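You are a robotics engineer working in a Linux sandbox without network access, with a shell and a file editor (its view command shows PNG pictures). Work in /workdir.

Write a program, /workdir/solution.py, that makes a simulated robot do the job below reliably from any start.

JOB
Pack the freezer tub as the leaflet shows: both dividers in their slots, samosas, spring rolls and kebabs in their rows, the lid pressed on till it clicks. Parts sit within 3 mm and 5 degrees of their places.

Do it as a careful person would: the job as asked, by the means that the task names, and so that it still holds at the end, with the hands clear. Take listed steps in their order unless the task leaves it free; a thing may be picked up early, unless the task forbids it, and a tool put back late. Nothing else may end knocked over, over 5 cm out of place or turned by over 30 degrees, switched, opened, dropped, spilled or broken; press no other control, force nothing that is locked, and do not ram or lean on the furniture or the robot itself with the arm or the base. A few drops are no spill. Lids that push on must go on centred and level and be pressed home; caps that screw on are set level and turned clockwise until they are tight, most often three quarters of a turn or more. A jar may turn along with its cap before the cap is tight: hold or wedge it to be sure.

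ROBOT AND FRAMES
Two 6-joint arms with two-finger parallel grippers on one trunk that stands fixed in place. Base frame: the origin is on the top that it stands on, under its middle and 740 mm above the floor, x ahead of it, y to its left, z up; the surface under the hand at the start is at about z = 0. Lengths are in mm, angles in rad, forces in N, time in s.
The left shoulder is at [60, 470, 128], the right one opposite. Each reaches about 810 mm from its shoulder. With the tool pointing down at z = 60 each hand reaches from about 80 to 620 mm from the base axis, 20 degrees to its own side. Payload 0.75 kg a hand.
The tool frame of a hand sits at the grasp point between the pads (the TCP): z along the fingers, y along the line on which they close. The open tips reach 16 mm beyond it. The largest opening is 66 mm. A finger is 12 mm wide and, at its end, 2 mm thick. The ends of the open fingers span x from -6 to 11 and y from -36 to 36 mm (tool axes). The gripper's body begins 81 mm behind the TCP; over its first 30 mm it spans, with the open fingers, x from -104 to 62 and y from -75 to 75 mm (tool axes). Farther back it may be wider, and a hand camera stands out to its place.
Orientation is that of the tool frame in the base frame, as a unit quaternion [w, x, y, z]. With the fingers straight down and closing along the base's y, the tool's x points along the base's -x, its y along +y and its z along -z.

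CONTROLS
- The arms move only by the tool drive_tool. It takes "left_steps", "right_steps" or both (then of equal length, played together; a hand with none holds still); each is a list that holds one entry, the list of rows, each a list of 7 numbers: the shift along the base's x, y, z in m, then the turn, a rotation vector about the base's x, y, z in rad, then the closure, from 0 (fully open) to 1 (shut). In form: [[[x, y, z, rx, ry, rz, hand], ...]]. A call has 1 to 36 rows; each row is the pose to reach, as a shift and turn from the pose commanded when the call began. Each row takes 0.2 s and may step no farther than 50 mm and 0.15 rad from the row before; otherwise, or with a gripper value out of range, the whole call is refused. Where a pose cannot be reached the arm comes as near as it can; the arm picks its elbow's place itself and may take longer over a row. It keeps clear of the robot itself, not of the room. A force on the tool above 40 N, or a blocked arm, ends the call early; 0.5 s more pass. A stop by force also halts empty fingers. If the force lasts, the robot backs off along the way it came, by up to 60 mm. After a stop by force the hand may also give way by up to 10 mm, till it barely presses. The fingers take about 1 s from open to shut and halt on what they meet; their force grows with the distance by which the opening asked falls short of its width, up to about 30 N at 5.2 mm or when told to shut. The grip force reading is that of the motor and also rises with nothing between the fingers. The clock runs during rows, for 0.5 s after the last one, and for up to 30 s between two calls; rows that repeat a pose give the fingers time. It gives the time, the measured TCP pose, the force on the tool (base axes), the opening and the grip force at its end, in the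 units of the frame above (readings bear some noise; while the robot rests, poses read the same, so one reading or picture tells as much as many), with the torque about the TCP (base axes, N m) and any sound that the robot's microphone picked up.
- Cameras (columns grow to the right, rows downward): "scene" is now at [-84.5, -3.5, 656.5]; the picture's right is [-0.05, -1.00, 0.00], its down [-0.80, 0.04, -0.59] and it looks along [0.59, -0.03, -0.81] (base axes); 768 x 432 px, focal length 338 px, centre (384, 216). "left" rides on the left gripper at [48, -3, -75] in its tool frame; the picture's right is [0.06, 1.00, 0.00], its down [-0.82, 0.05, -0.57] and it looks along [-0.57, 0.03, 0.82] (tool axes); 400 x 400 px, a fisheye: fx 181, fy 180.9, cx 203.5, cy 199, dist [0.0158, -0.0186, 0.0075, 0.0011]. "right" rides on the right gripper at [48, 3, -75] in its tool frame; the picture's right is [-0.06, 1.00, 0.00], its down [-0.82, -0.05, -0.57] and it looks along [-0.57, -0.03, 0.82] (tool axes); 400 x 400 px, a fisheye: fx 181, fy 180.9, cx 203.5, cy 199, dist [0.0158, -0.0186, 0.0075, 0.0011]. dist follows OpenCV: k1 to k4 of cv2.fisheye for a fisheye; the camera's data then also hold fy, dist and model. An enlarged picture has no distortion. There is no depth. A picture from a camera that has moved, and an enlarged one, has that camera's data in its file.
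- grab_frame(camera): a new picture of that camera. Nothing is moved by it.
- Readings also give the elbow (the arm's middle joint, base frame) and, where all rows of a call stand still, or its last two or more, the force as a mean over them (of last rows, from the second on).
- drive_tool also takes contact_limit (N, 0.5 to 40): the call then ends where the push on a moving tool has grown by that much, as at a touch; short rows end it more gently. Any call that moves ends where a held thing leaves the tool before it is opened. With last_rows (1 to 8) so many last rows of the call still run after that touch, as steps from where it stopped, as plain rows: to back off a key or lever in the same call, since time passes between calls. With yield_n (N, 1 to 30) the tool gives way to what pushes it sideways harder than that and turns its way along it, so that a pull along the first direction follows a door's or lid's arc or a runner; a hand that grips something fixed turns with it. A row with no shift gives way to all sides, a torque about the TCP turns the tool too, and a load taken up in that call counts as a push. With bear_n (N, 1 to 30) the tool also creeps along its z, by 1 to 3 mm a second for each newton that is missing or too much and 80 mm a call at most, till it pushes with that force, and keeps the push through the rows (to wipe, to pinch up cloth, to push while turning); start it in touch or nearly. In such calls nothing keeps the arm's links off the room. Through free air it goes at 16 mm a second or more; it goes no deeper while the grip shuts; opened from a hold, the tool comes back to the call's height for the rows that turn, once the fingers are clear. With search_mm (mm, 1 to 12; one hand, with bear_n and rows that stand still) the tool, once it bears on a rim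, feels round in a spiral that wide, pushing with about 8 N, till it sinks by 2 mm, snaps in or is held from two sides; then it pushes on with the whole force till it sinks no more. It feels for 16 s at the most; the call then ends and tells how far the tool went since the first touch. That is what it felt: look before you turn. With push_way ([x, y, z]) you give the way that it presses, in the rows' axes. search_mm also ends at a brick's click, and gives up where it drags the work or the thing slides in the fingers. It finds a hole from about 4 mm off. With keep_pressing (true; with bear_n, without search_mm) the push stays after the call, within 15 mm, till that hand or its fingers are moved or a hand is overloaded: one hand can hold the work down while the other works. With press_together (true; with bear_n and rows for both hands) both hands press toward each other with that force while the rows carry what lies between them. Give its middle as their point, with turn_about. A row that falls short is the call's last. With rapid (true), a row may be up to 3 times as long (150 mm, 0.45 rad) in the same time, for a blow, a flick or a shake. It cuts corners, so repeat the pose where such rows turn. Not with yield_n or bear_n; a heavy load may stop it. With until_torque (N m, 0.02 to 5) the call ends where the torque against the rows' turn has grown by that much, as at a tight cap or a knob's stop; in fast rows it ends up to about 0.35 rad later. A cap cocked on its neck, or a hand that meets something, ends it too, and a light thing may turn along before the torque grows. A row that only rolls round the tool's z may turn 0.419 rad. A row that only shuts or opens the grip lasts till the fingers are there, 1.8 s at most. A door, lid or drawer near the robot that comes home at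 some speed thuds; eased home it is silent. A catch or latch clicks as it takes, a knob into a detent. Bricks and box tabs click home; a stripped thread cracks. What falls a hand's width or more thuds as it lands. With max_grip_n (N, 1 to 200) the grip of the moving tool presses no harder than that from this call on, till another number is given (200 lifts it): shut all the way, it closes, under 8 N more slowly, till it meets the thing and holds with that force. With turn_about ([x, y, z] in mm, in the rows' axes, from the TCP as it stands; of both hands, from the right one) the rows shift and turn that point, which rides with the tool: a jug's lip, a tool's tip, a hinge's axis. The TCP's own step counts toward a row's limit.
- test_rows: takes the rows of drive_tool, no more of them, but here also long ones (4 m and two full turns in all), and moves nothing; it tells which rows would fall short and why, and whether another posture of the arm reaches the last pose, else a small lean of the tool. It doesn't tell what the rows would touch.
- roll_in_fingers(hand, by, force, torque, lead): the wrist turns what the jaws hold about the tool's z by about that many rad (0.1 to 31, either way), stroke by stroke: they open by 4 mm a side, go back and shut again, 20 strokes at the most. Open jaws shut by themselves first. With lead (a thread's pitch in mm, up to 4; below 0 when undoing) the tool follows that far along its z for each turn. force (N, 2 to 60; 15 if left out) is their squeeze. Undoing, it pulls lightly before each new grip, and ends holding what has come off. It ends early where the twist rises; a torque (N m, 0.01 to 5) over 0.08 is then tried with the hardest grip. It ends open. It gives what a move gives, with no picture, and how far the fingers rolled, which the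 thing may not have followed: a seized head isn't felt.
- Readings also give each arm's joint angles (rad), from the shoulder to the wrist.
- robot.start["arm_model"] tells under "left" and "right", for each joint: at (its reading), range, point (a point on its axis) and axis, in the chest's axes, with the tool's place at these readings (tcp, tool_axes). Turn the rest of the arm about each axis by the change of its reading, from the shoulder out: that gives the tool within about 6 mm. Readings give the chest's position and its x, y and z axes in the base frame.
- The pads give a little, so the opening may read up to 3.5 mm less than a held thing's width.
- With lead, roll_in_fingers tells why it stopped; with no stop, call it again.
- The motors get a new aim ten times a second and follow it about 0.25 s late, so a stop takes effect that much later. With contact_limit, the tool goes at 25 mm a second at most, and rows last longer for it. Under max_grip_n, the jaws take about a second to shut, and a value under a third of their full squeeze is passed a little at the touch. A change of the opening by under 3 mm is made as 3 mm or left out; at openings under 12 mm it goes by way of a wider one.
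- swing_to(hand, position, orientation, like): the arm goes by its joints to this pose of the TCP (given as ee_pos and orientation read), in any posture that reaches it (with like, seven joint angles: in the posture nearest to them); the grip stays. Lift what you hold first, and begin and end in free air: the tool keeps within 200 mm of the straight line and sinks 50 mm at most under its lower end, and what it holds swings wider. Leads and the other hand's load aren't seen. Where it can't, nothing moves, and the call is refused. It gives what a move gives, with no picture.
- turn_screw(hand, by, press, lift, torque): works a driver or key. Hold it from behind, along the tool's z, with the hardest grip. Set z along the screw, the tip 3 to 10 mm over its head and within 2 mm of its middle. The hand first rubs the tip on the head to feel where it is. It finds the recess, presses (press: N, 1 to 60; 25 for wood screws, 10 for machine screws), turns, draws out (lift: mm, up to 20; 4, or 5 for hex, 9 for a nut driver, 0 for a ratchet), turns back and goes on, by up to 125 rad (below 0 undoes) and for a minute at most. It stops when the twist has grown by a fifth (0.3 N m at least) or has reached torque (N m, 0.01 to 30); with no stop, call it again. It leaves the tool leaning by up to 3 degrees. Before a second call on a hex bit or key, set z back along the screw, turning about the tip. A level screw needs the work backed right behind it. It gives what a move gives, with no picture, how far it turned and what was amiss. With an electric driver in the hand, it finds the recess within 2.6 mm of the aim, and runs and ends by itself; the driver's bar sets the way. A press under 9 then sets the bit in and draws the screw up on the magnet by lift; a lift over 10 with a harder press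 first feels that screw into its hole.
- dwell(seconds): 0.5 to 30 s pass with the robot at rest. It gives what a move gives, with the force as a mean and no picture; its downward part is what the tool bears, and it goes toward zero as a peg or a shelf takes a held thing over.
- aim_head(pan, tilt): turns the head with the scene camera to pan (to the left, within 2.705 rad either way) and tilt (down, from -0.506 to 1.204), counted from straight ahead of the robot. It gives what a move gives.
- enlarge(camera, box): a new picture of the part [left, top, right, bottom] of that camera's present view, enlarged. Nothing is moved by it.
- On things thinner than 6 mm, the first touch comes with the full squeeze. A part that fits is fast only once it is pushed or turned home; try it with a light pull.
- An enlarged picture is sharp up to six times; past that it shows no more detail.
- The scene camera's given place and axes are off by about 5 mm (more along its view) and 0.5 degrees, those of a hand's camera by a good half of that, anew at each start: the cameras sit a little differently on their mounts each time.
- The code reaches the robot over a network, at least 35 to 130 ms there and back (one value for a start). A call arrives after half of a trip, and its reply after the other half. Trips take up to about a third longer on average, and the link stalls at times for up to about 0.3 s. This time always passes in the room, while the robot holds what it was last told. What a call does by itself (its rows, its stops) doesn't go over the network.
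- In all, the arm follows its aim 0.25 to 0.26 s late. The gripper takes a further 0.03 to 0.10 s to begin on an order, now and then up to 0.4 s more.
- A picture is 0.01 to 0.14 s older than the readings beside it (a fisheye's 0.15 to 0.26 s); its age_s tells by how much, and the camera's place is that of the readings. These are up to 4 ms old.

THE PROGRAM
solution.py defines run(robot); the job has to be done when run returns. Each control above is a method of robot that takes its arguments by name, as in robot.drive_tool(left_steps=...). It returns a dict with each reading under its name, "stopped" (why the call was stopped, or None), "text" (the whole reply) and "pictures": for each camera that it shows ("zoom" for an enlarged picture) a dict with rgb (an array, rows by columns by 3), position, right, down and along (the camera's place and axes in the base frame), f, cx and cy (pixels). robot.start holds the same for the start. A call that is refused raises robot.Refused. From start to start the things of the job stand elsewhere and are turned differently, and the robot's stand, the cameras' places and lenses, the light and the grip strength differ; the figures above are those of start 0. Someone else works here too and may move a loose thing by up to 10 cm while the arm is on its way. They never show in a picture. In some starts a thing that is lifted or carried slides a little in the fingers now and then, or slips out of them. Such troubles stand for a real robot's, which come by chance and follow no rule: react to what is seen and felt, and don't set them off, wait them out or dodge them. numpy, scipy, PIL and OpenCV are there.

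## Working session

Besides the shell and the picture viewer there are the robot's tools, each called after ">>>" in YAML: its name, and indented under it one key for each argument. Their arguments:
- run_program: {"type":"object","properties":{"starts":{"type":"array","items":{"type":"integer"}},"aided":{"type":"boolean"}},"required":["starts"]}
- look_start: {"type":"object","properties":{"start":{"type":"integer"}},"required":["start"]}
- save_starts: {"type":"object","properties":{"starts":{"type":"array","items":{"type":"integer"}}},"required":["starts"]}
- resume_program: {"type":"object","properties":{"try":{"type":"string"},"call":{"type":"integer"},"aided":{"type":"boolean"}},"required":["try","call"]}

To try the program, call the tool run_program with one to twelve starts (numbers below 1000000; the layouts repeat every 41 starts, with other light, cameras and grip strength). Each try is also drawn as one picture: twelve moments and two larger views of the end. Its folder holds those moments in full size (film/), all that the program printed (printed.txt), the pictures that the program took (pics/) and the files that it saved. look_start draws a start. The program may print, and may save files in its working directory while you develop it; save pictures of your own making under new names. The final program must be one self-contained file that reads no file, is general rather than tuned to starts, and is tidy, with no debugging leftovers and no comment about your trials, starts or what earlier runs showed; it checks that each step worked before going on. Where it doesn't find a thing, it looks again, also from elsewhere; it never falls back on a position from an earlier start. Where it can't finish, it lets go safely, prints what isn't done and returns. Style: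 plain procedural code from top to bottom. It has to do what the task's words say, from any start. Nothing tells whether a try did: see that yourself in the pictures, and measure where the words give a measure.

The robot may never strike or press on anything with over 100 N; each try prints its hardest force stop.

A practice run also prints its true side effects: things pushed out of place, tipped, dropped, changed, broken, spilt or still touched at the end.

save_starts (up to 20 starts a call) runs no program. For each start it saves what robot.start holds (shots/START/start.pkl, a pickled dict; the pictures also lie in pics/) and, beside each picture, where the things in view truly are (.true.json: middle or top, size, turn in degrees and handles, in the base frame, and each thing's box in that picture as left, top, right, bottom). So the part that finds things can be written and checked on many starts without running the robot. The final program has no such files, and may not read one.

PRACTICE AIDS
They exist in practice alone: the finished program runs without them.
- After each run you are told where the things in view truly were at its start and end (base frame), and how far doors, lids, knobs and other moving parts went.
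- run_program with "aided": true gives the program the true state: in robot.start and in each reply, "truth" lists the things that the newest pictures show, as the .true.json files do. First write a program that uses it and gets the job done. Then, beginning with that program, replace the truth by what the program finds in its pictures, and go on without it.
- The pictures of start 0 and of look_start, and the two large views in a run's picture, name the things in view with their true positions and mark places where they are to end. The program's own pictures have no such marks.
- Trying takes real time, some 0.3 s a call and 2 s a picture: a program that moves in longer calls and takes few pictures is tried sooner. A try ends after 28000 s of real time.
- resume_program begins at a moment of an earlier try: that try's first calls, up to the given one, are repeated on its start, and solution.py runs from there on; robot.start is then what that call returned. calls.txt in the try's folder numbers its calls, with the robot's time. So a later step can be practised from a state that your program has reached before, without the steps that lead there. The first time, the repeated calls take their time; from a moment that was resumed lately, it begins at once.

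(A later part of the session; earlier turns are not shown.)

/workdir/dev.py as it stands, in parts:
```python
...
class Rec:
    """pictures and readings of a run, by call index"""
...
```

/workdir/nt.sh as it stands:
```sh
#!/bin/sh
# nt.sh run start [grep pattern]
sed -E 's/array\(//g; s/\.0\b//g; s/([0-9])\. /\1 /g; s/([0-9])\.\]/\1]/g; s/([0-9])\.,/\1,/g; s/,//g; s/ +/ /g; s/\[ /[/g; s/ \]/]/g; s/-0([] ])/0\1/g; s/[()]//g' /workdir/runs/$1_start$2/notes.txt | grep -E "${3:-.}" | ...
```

```bash
cd /workdir && ./nt.sh 023 46 'MOVE|=|calib|STOP|SOUND|pushed|release|ends|hover|LACK|tubshare' 150 | head -60
```

```text
 41 left calibrated 0.86 tub moved [0 0] [0.8 -0.2 0 -0.5 1.2 1.2]
 71 right calibrated 0.87 tub moved [0 0] [0.6 -0.1 0 0.5 1.2 -0.6]
 74 MOVE 0 divider right from [209.4 -52.9 38] cost 1.18 drop 0 lean 0
 94 hover [0.5 0 5.8 0.5 -0.2 -0.1] [0 49 56 0 1] [402 -58 -90]
 98 ends [-105.1 -0.6 28.1] [104.9 -0.2 27.8] [0 49 49 0 0] [403 -57 -90]
 112 = 0 true [-1 0 0 0] 0 scene [0 -0.3 0 -0.1] 1
 112 MOVE 1 divider right from [250.8 -52.7 38] cost 0.01 drop 0 lean 0
 128 hover [0.4 0 0.9 0.1 0 0.1] [0 -56 63 0 1] [403 -57 -90]
 132 ends [-106.5 -1.3 24.8] [103.5 -1.4 24.1] [0 -57 47 0 1] [403 -56 -90]
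 145 = 1 true [1 0 0 0] 0 scene [0 0 0 0] 0.94
 145 MOVE 2 samosa left from [376.3 241.1 22.7] cost 2.41 drop 2.5 lean 8
 167 release [0.5 0 -1.8 -0.2 0 0] tilt 0.54 [3.7 -3.4 1.1]
 176 = 2 true [-15.5 0 0.5 0] 0 scene [-16 0.4 0.3 0.2] 0.9
 176 MOVE 2 samosa left from [463.9 42.4 26.8] cost 0.83 drop None lean 8 push 1 -3
 189 pushed [0 0.9 -0.5 0 -0.2 -0.2]
 199 = 2 true [-1.5 -1 0.5 0] 0 scene [-2.5 -0.6 0.5 0.3] 0.98
 199 MOVE 2 samosa left from [477.5 41.6 27] cost 0.89 drop None lean 8 push 1 -0.54
 216 pushed [0.3 0.3 2.8 -0.2 0.4 0.1]
 226 = 2 true [0.5 -1 0.5 0] 0 scene [-0.4 -0.6 0.4 -0.2] 0.97
 226 MOVE 3 samosa left from [548.5 287.4 10.7] cost 0.47 drop 1 lean 0
 246 release [-0.3 0 0.1 0 -0.1 -0.1] tilt 2.58 [2.2 -3.1 0.3]
 255 = 3 true [0.1 -3.6 0.5 2] 0 scene [-1 -2.5 0.4 2.2] 0.97
 255 MOVE 3 samosa left from [406.9 38.9 26.9] cost 0.49 drop 1 lean 0
 273 release [0.4 -0.2 0.2 -0.2 0.1 0.3] tilt 0.53 [-2.9 4.4 -0.8]
 282 = 3 true [-1.7 0.2 0.5 0] 0 scene [-2.3 0.8 0.5 1] 0.98
 282 MOVE 3 samosa left from [405.6 42.3 27] cost 0.37 drop 1 lean 0
 296 release [0.2 -0.2 -0.7 -0.1 0.2 -0.1] tilt 0.68 [0.2 -0.2 0]
 305 = 3 true [-0.8 0.3 0.5 1] 0 scene [-1.9 0.7 0.5 1.1] 0.97
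 305 MOVE 4 samosa left from [135.7 334.7 10.5] cost 4.3 drop 4 lean 16.49
 315 MOVE 4 samosa right from [340.3 -645.1 10.5] cost 0.71 drop 1 lean 8
 323 MOVE 4 samosa right from [339.6 -645.2 10.6] cost 2.21 drop 1 lean 0
 331 MOVE 4 samosa right from [339.6 -645.1 10.5] cost 3.71 drop 1 lean 8
 339 MOVE 4 samosa right from [339.8 -645.2 10.5] cost 5.01 drop 2.5 lean 8
 347 = 2 true [0.5 -1 0.5 0] 0 scene [0.6 -0.3 0.1 -0.8] 0.98
 347 MOVE 4 samosa right from [339.9 -645.2 10.6] cost 6.11 drop 1 lean 8
 355 MOVE 4 samosa right from [339.9 -645.1 10.5] cost 7.23 drop 1 lean 0
 363 MOVE 4 samosa right from [339.6 -644.9 10.5] cost 8.71 drop 1 lean 8
 371 MOVE 4 samosa right from [340.5 -645.2 10.5] cost 10.09 drop 4 lean 16
 379 MOVE 4 samosa right from [339.8 -645.3 10.5] cost 11.19 drop 2.5 lean 16
 387 MOVE 4 samosa right from [340.6 -645.4 10.6] cost 12.21 drop 1 lean 0
 395 MOVE 4 samosa right from [339.7 -645 10.5] cost 10.82 drop 2 lean 0 aside
 405 MOVE 4 samosa right from [340.2 -645.4 10.5] cost 11.68 drop 2 lean 8 aside
 415 MOVE 4 samosa right from [339.9 -645.1 10.5] cost 12.68 drop 2 lean 8 aside
 423 MOVE 4 samosa right from [340.1 -645.1 10.5] cost 13.89 drop 2 lean 4 aside
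 431 MOVE 4 samosa right from [340.4 -645.1 10.5] cost 14.95 drop 2 lean 4 aside
```

```bash
cd /workdir && cat t39.py; grep -l "left the tool" runs/*/notes.txt | while read f; do echo $f $(grep -c "left the tool" $f) $(grep -B12 "left the tool" $f | grep MOVE | tail -1 | cut -c1-60); done; ls runs | sed 's/_.*//' | uniq -c | tr '\n' ' '
```

```text
from dev import *
from t30 import moves,nums
for r in sorted(sum([glob.glob(a) for a in sys.argv[1:]],[])):
    try: R=Rec(r)
    except Exception: continue
    ms=moves(R);k=0
    for m in ms:
        if 'gripped' in m: k+=1
        if 'STOPPED' in m and 'gripped' in m:
            i=m['STOPPED'][0];g=m['gripped'][0];L=R.L;a=m['arm']
            print(r[5:],'carry',k,PLACES[m['n']][0],m['STOPPED'][1][8:60],'call',i-g,'dt %.1f'%(L[i][2]['time']-L[g][2]['time']),'from',L[g][2][a+'_ee_pos'],'at',L[i][2][a+'_ee_pos'],'w',L[i][2][a+'_gripper_width'])
        if 'held' in m:
            v=nums(m['held'][1])
            if norm(v[1:4])>4 or abs(v[4:7]).max()>6: print(r[5:],'   slid',k,PLACES[m['n']][0],v)
runs/020_start10/notes.txt 1 728 MOVE 12 kebab left from [469.6 123.5 20.7] cost 4.96 d
runs/020_start4/notes.txt 2 609 MOVE 11 kebab right from [155.5 211.7 9.4] cost 7.81
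runs/021_start11/notes.txt 1 208 MOVE 2 samosa right from [485.1 -18.5 26.6] cost 26.4
runs/021_start14/notes.txt 2 468 MOVE 9 kebab right from [121.4 -57.8 9.1] cost 4.2 dr
runs/021_start7/notes.txt 1 509 MOVE 10 kebab right from [236.9 162.4 20.7] cost 3.9 d
runs/022_start1/notes.txt 5 326 MOVE 2 samosa left from [140.6 325.6 10.4] cost 3.57 d
runs/022_start11/notes.txt 6 286 MOVE 2 samosa left from [430.9 169.9 22.2] cost 6.38 d
runs/022_start16/notes.txt 8 341 MOVE 2 samosa left from [373.9 201. 22.8] cost 9.1 dr
runs/023_start11/notes.txt 1 108 MOVE 1 divider right from [ 257.5 -107.6 38. ] cost 0
      1 002       1 003       1 004       2 005       2 006       6 007       2 008       1 009       2 010       1 011       1 012       1 013       1 014      10 015       3 016       1 017       3 018       3 019       6 020      12 021       3 022       6 023 
```

View /workdir/runs/023_start11/film.png

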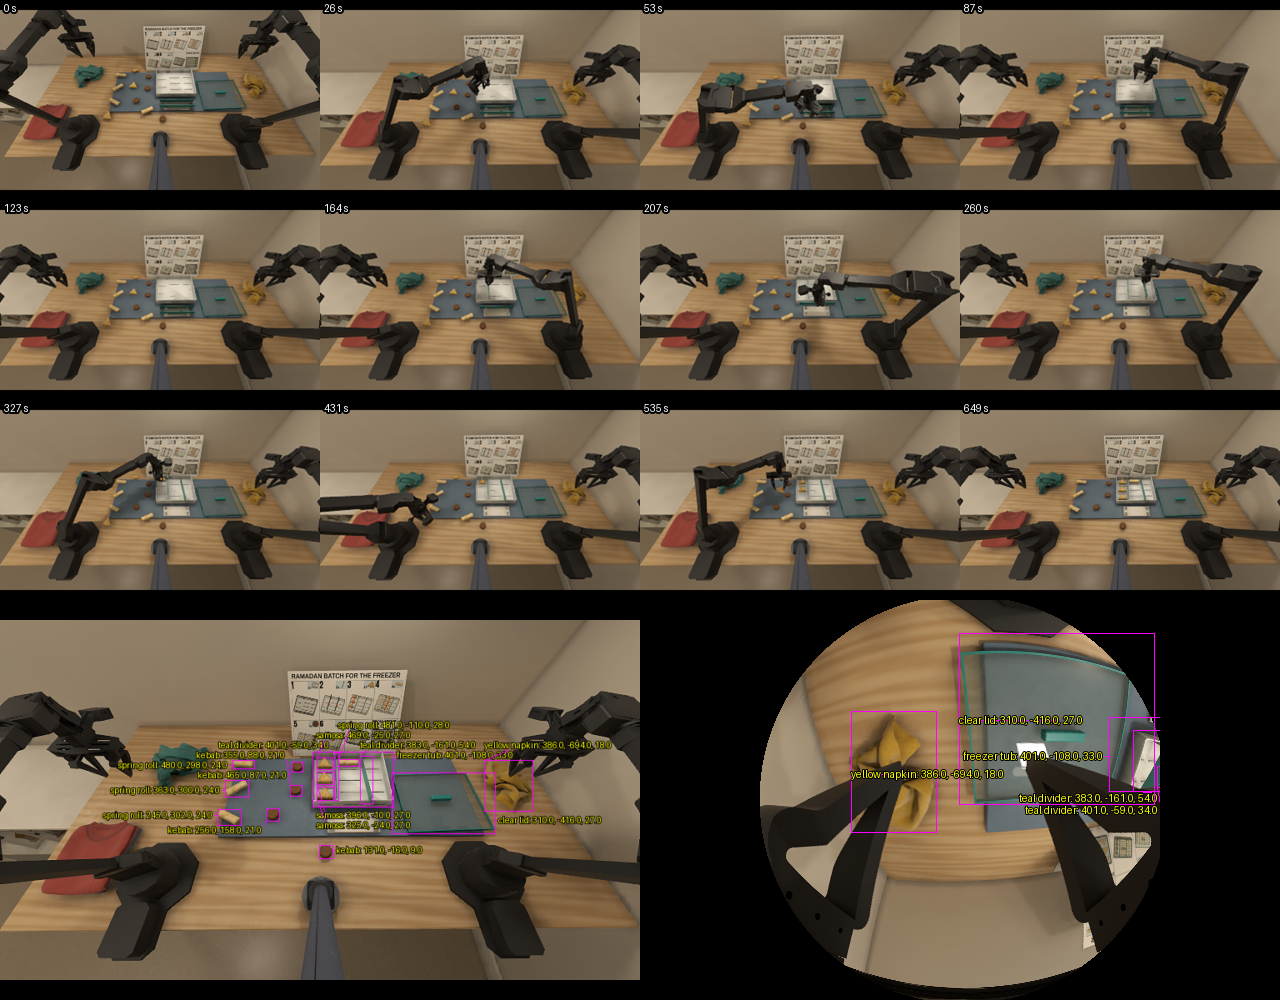

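```bash
cd /workdir && python t39.py 'runs/02[013]_*' 2>&1 | cut -c1-220; python - <<'E'
from dev import *
R=Rec('runs/023_start11')
for i in range(117,123):
    n,k,r=R.L[i];print(i,n,len(k.get('right_steps',[[]])[0]),r.get('time'),r.get('right_ee_pos'),r.get('right_gripper_width'),r.get('right_grasp_force'),r.get('right_force'),r.get('heard'))
print(R.L[119][2]['text'][:900])
print(np.array(R.L[119][1]['right_steps'][0])[:,:3]*1000)
E
```

```text
020_start0    slid 5 samosa [ 0.98 -0.2  -0.2  -1.4   1.3  -6.1  -0.9  51.6 ]
020_start10 carry 22 kebab stopped in row 20 (left hand): the held thing left t call 2 dt 7.7 from [465.4, 109.2, 29.7] at [149.8, -3.8, 107.6] w 18.2
020_start4 carry 10 spring roll stopped in row 9 (left hand): the held thing left th call 16 dt 28.9 from [398.6, 334.8, 33.9] at [370.9, 359.5, 143.2] w 9.6
020_start4 carry 18 kebab stopped in row 7 (right hand): the held thing left t call 2 dt 5.4 from [149.3, 204.3, 25.9] at [199.2, 116.1, 110.7] w 13.2
021_start11 carry 4 samosa stopped in row 3 (right hand): the held thing left t call 1 dt 2.4 from [472.6, -16.8, 46.7] at [471.8, -16.9, 79.7] w 19.4
021_start12    slid 9 spring roll [ 0.92  1.3   0.4   1.3   0.1   7.3   0.1  24.7 ]
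021_start14 carry 3 samosa stopped in row 7 (left hand): the held thing left th call 1 dt 2.3 from [352.9, 174.0, 36.0] at [352.7, 174.0, 81.2] w 36.4
021_start14    slid 6 samosa [ 0.95  0.   -0.3  -1.1   1.8  -6.1  -2.2  50.7 ]
021_start14 carry 13 kebab stopped in row 7 (right hand): the held thing left t call 1 dt 1.8 from [126.8, -68.4, 21.5] at [126.3, -67.2, 67.9] w 28.0
021_start7 carry 16 kebab stopped in row 7 (right hand): the held thing left t call 1 dt 2.6 from [234.6, 157.9, 34.2] at [235.1, 159.2, 82.2] w 17.6
021_start9    slid 3 samosa [ 0.97  1.7  -0.3  -1.4   1.2  -6.3  -0.6  50.5 ]
023_start11 carry 2 divider stopped in row 18 (right hand): the held thing left  call 2 dt 6.2 from [248.4, -108.3, 57.7] at [386.9, -168.1, 106.3] w 0.0
023_start11    slid 3 divider [ 0.94 -0.   -0.9  -0.    0.    7.1  -0.    1.9 ]
023_start44    slid 4 samosa [ 0.97  0.9   0.1   0.5  -1.9  -7.2  -1.8  51.9 ]
023_start57    slid 7 samosa [ 0.96  1.1  -0.8  -4.3   1.7  -6.3  -1.   50.4 ]
117 drive_tool 3 204.8 [248.4, -108.3, 57.7] 1.9 31.6 [-0.7, -0.1, 0.1] None
118 drive_tool 8 207.0 [248.6, -106.3, 101.6] 1.9 31.1 [1.5, 3.2, -0.1] None
119 drive_tool 19 211.0 [386.9, -168.1, 106.3] 0.0 21.4 [0.6, -0.2, 2.5] None
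120 drive_tool 19 215.4 [249.3, -107.5, 111.8] 0.0 21.7 [-2.1, -3.6, -1.5] None
121 drive_tool 20 220.1 [247.6, -107.1, 73.3] 0.0 21.8 [0.9, 1.4, 2.2] None
122 drive_tool 8 222.2 [250.1, -106.2, 68.1] 0.0 21.7 [-0.1, -1.2, -0.5] None
time: 211.0
left_ee_pos: [299.5, 559.9, 201.1]
left_orientation: [0.0, -0.001, 1.0, 0.002]
left_force: [-0.2, 1.0, -0.6]
left_torque: [0.0, -0.02, -0.03]
left_gripper_width: 66.1
left_grasp_force: 0.1
left_joint angles: [-0.356, -0.335, 0.0, 2.007, -0.003, 1.47, -0.356]
left_elbow: [20.0, 455.0, 430.9]
right_ee_pos: [386.9, -168.1, 106.3]
right_orientation: [-0.005, -0.033, 0.999, -0.01]
right_force: [0.6, -0.2, 2.5]
right_torque: [-0.15, 0.06, 0.05]
right_gripper_width: 0.0
right_grasp_force: 21.4
right_joint angles: [0.749, 0.356, 0.0, 1.492, -0.007, 1.314, 0.684]
right_elbow: [178.1, -361.0, 388.1]
right joints allow a turn about the tool's z of: [2.269, -3.665]
chest position: [0.1, -0.1, 128.1]
chest axes: [[1.0, 0.0, 0.0], [0.0, 1.0, 0.0], [0.0, 0.0, 1.0]]
head pan, tilt: [0.0, 1.0]
stopped in row 18 (right hand): the held thing left the tool; the commanded pose is now the measured
[[  0.18   2.01  21.36]
 [  0.01   1.67  30.77]
 [ 12.88  -4.03  19.21]
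 [ 24.36  -9.25  19.23]
 [ 35.83 -14.47  19.26]
 [ 47.29 -19.69  19.29]
 [ 58.75 -24.9   19.33]
 [ 70.2  -30.1   19.37]
 [ 81.65 -35.3   19.42]
 [ 93.1  -40.49  19.48]
 [104.54 -45.67  19.54]
 [115.98 -50.85  19.6 ]
 [127.42 -56.02  19.68]
 [138.86 -61.18  19.75]
 [136.74 -61.03   5.01]
 [136.75 -61.02  -2.61]
 [136.75 -61.02  -2.61]
 [136.75 -61.02  -2.61]
 [137.86 -59.99   4.59]]
```

```bash
cd /workdir && cat t30.py; cat > t41.py <<'E'
from dev import *
import re
nums=lambda t:np.array([float(v) for v in re.findall(r'-?\d+\.?\d*',t)])
for r in sorted(sum([glob.glob(a) for a in sys.argv[1:]],[])):
    cur=None;out=[]
    for l in open(r+'/notes.txt'):
        t=l[4:].strip()
        if t.startswith('MOVE'):
            cur=[t[5:20]] if 'divider' in t and 'none' not in t else None
            if cur: out.append(cur)
        elif cur and t.startswith('held'): cur.append('p%.1f'%nums(t)[5])
        elif cur and t.startswith('hover'): v=nums(t);cur.append('(x%d y%d z%d t%d)'%(v[6],v[7]-(49 if v[7]>0 else -56),v[8],v[10]) if len(v)>10 else '?')
    print(r[5:],' | '.join(' '.join(c) for c in out)[:230])
E
python t41.py 'runs/02[0123]_*'
```

```text
from dev import *
import re
def nums(s): return np.array([float(v) for v in re.findall(r'-?\d+\.?\d*',s)])
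def moves(R):
    out=[];cur=None
    for i,t in R.notes:
        if t.startswith('MOVE'):
            w=t.split();cur={'n':int(w[1]),'i':i,'text':t,'arm':'left' if ' left ' in t else 'right','aside':'aside' in t,'push':'push' in t};out.append(cur)
        elif cur is not None: cur.setdefault(t.split()[0],(i,t))
    return out
def truth_at(R,i): return R.L[i][2].get('truth',[])
def true_rel(R,i,kind,near):
    tr=truth_at(R,i);tt=[true_T(o) for o in tr if o['name']=='freezer tub']
    os_=[inv(tt[0])@true_T(o) for o in tr if NAMES.get(o['name'],o['name'])==kind] if tt else []
    return min(os_,key=lambda T:norm(T[:3,3]-near)) if os_ else None
if __name__=='__main__':
  for r in sorted(glob.glob('runs/020_*')):
    R=Rec(r);print(r)
    for m in moves(R):
        if 'release' not in m or m['aside']: continue
        kind,place=PLACES[m['n']]
        if kind=='samosa': continue
        ih,ir=m['held'][0],m['release'][0]
        A=true_rel(R,ih,kind,place[:3,3]+[0,0,48]);B=true_rel(R,ir,kind,place[:3,3]);C=true_rel(R,ir+2,kind,place[:3,3])
        if A is None or B is None or C is None: continue
        a,b=R.arm(ih,m['arm']),R.arm(ir,m['arm']);tub=R.state(ih)[1]['tub']
        held=inv(a['tool'])@tub@A;pred=inv(tub)@b['tool']@held
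        print(m['n'],m['arm'][0],nums(m['text'])[-2:].round(),'look',(pred-place)[:3,3].round(1),'motion',(B-pred)[:3,3].round(1),'release',(C-B)[:3,3].round(1),'=',(C-place)[:2,3].round(1),'tub',nums(m['tub'][1])[:4],'held',nums(m['held'][1])[1:4])
020_start0 0 divider left  p-0.3 (x1 y0 z64 t1) | 1 divider right p-1.2 (x0 y3 z67 t1) p-6.3 p0.6 (x0 y2 z67 t2)
020_start10 0 divider right p-1.0 (x1 y0 z66 t1) | 1 divider right p-0.7 (x0 y0 z66 t0)
020_start15 0 divider left  p1.4 (x0 y-1 z61 t2) | 0 divider left  p0.3 (x1 y0 z63 t0) | 1 divider right p-0.6 (x1 y0 z64 t0)
020_start2 0 divider left  p5.4 (x0 y1 z53 t5) | 1 divider right p-0.8 (x2 y0 z64 t1)
020_start4 0 divider right p-0.7 (x0 y0 z60 t0) | 1 divider right p-1.2 (x1 y1 z64 t1)
020_start8 0 divider right p-0.6 (x0 y2 z64 t0) | 1 divider right p-0.6 (x1 y1 z65 t0)
021_start1 0 divider left  | 0 divider left  | 0 divider left  | 0 divider left  | 0 divider left  | 0 divider left  | 0 divider left  | 0 divider left  | 0 divider left  | 0 divider left  | 0 divider left  | 0 divider left 
021_start11 0 divider right p2.2 (x0 y0 z59 t2) | 1 divider right p-0.1 (x-1 y1 z65 t0)
021_start12 0 divider left  p-0.5 (x1 y0 z63 t0) | 1 divider right p-1.1 (x1 y1 z65 t1)
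021_start13 0 divider right p-0.5 (x0 y0 z62 t1) | 1 divider right p-0.2 (x-1 y1 z62 t0)
021_start14 0 divider right p-0.5 (x1 y0 z64 t1) | 1 divider right p-0.6 (x0 y1 z64 t0)
021_start16 0 divider right | 0 divider right | 0 divider right | 0 divider right | 0 divider right | 0 divider right | 0 divider right | 0 divider right | 0 divider right | 0 divider right | 0 divider right | 0 divider right
021_start17 0 divider left  p0.3 (x1 y0 z64 t0) | 1 divider right p-0.7 (x1 y1 z65 t1)
021_start3 0 divider right p-0.5 (x2 y0 z64 t1) | 1 divider right p-1.7 (x2 y0 z67 t2)
021_start5 0 divider right p0.2 (x-1 y-1 z64 t0) | 1 divider right p-0.7 (x0 y1 z64 t1)
021_start6 0 divider left  p-0.1 (x3 y1 z62 t0) | 1 divider right p-0.9 (x1 y0 z60 t1)
021_start7 0 divider right p-1.5 (x1 y0 z65 t1) | 1 divider right p-0.2 (x0 y1 z63 t0)
021_start9 0 divider right p-0.7 (x2 y0 z65 t1) | 1 divider right p0.2 (x0 y2 z63 t0) p-5.4 p-0.0 (x1 y1 z64 t1)
022_start1 0 divider left  p0.1 (x1 y0 z63 t1) | 1 divider right p-0.1 (x1 y2 z65 t1)
022_start11 0 divider right p0.2 (x0 y0 z62 t0) | 1 divider right p-0.2 (x0 y0 z63 t0)
022_start16 0 divider right p-0.7 (x3 y1 z64 t1) | 0 divider right p-3.2 (x3 y1 z66 t3) | 1 divider right p-1.3 (x1 y1 z65 t1) p3.9 (x3 y1 z68 t3)
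023_start11 0 divider right p0.0 (x1 y0 z62 t0) | 1 divider right | 1 divider right p7.1 (x-20 y0 z80 t4)
023_start42 0 divider left  p-0.9 (x0 y0 z64 t1) | 1 divider right p2.2 (x2 y0 z58 t2) p0.3 (x3 y0 z59 t2) p0.1 (x4 y1 z57 t3) p-1.6 (x4 y0 z58 t2) p1.6 (x5 y1 z58 t3) p1.5 (x6 y0 z57 t3) | 1 divider right | 1 divider right | 1 divider right 
023_start44 0 divider right p-0.7 (x1 y1 z65 t1) | 1 divider right p-0.3 (x1 y0 z64 t0)
023_start46 0 divider right p0.8 (x0 y0 z56 t1) | 1 divider right p-1.0 (x0 y0 z63 t1)
023_start52 0 divider right p-0.6 (x0 y0 z61 t0) | 1 divider right p-0.9 (x1 y-1 z64 t0)
023_start57 0 divider right p-2.2 (x0 y1 z64 t2) p0.0 (x2 y1 z64 t1) | 1 divider right p-1.2 (x1 y2 z63 t1)
```

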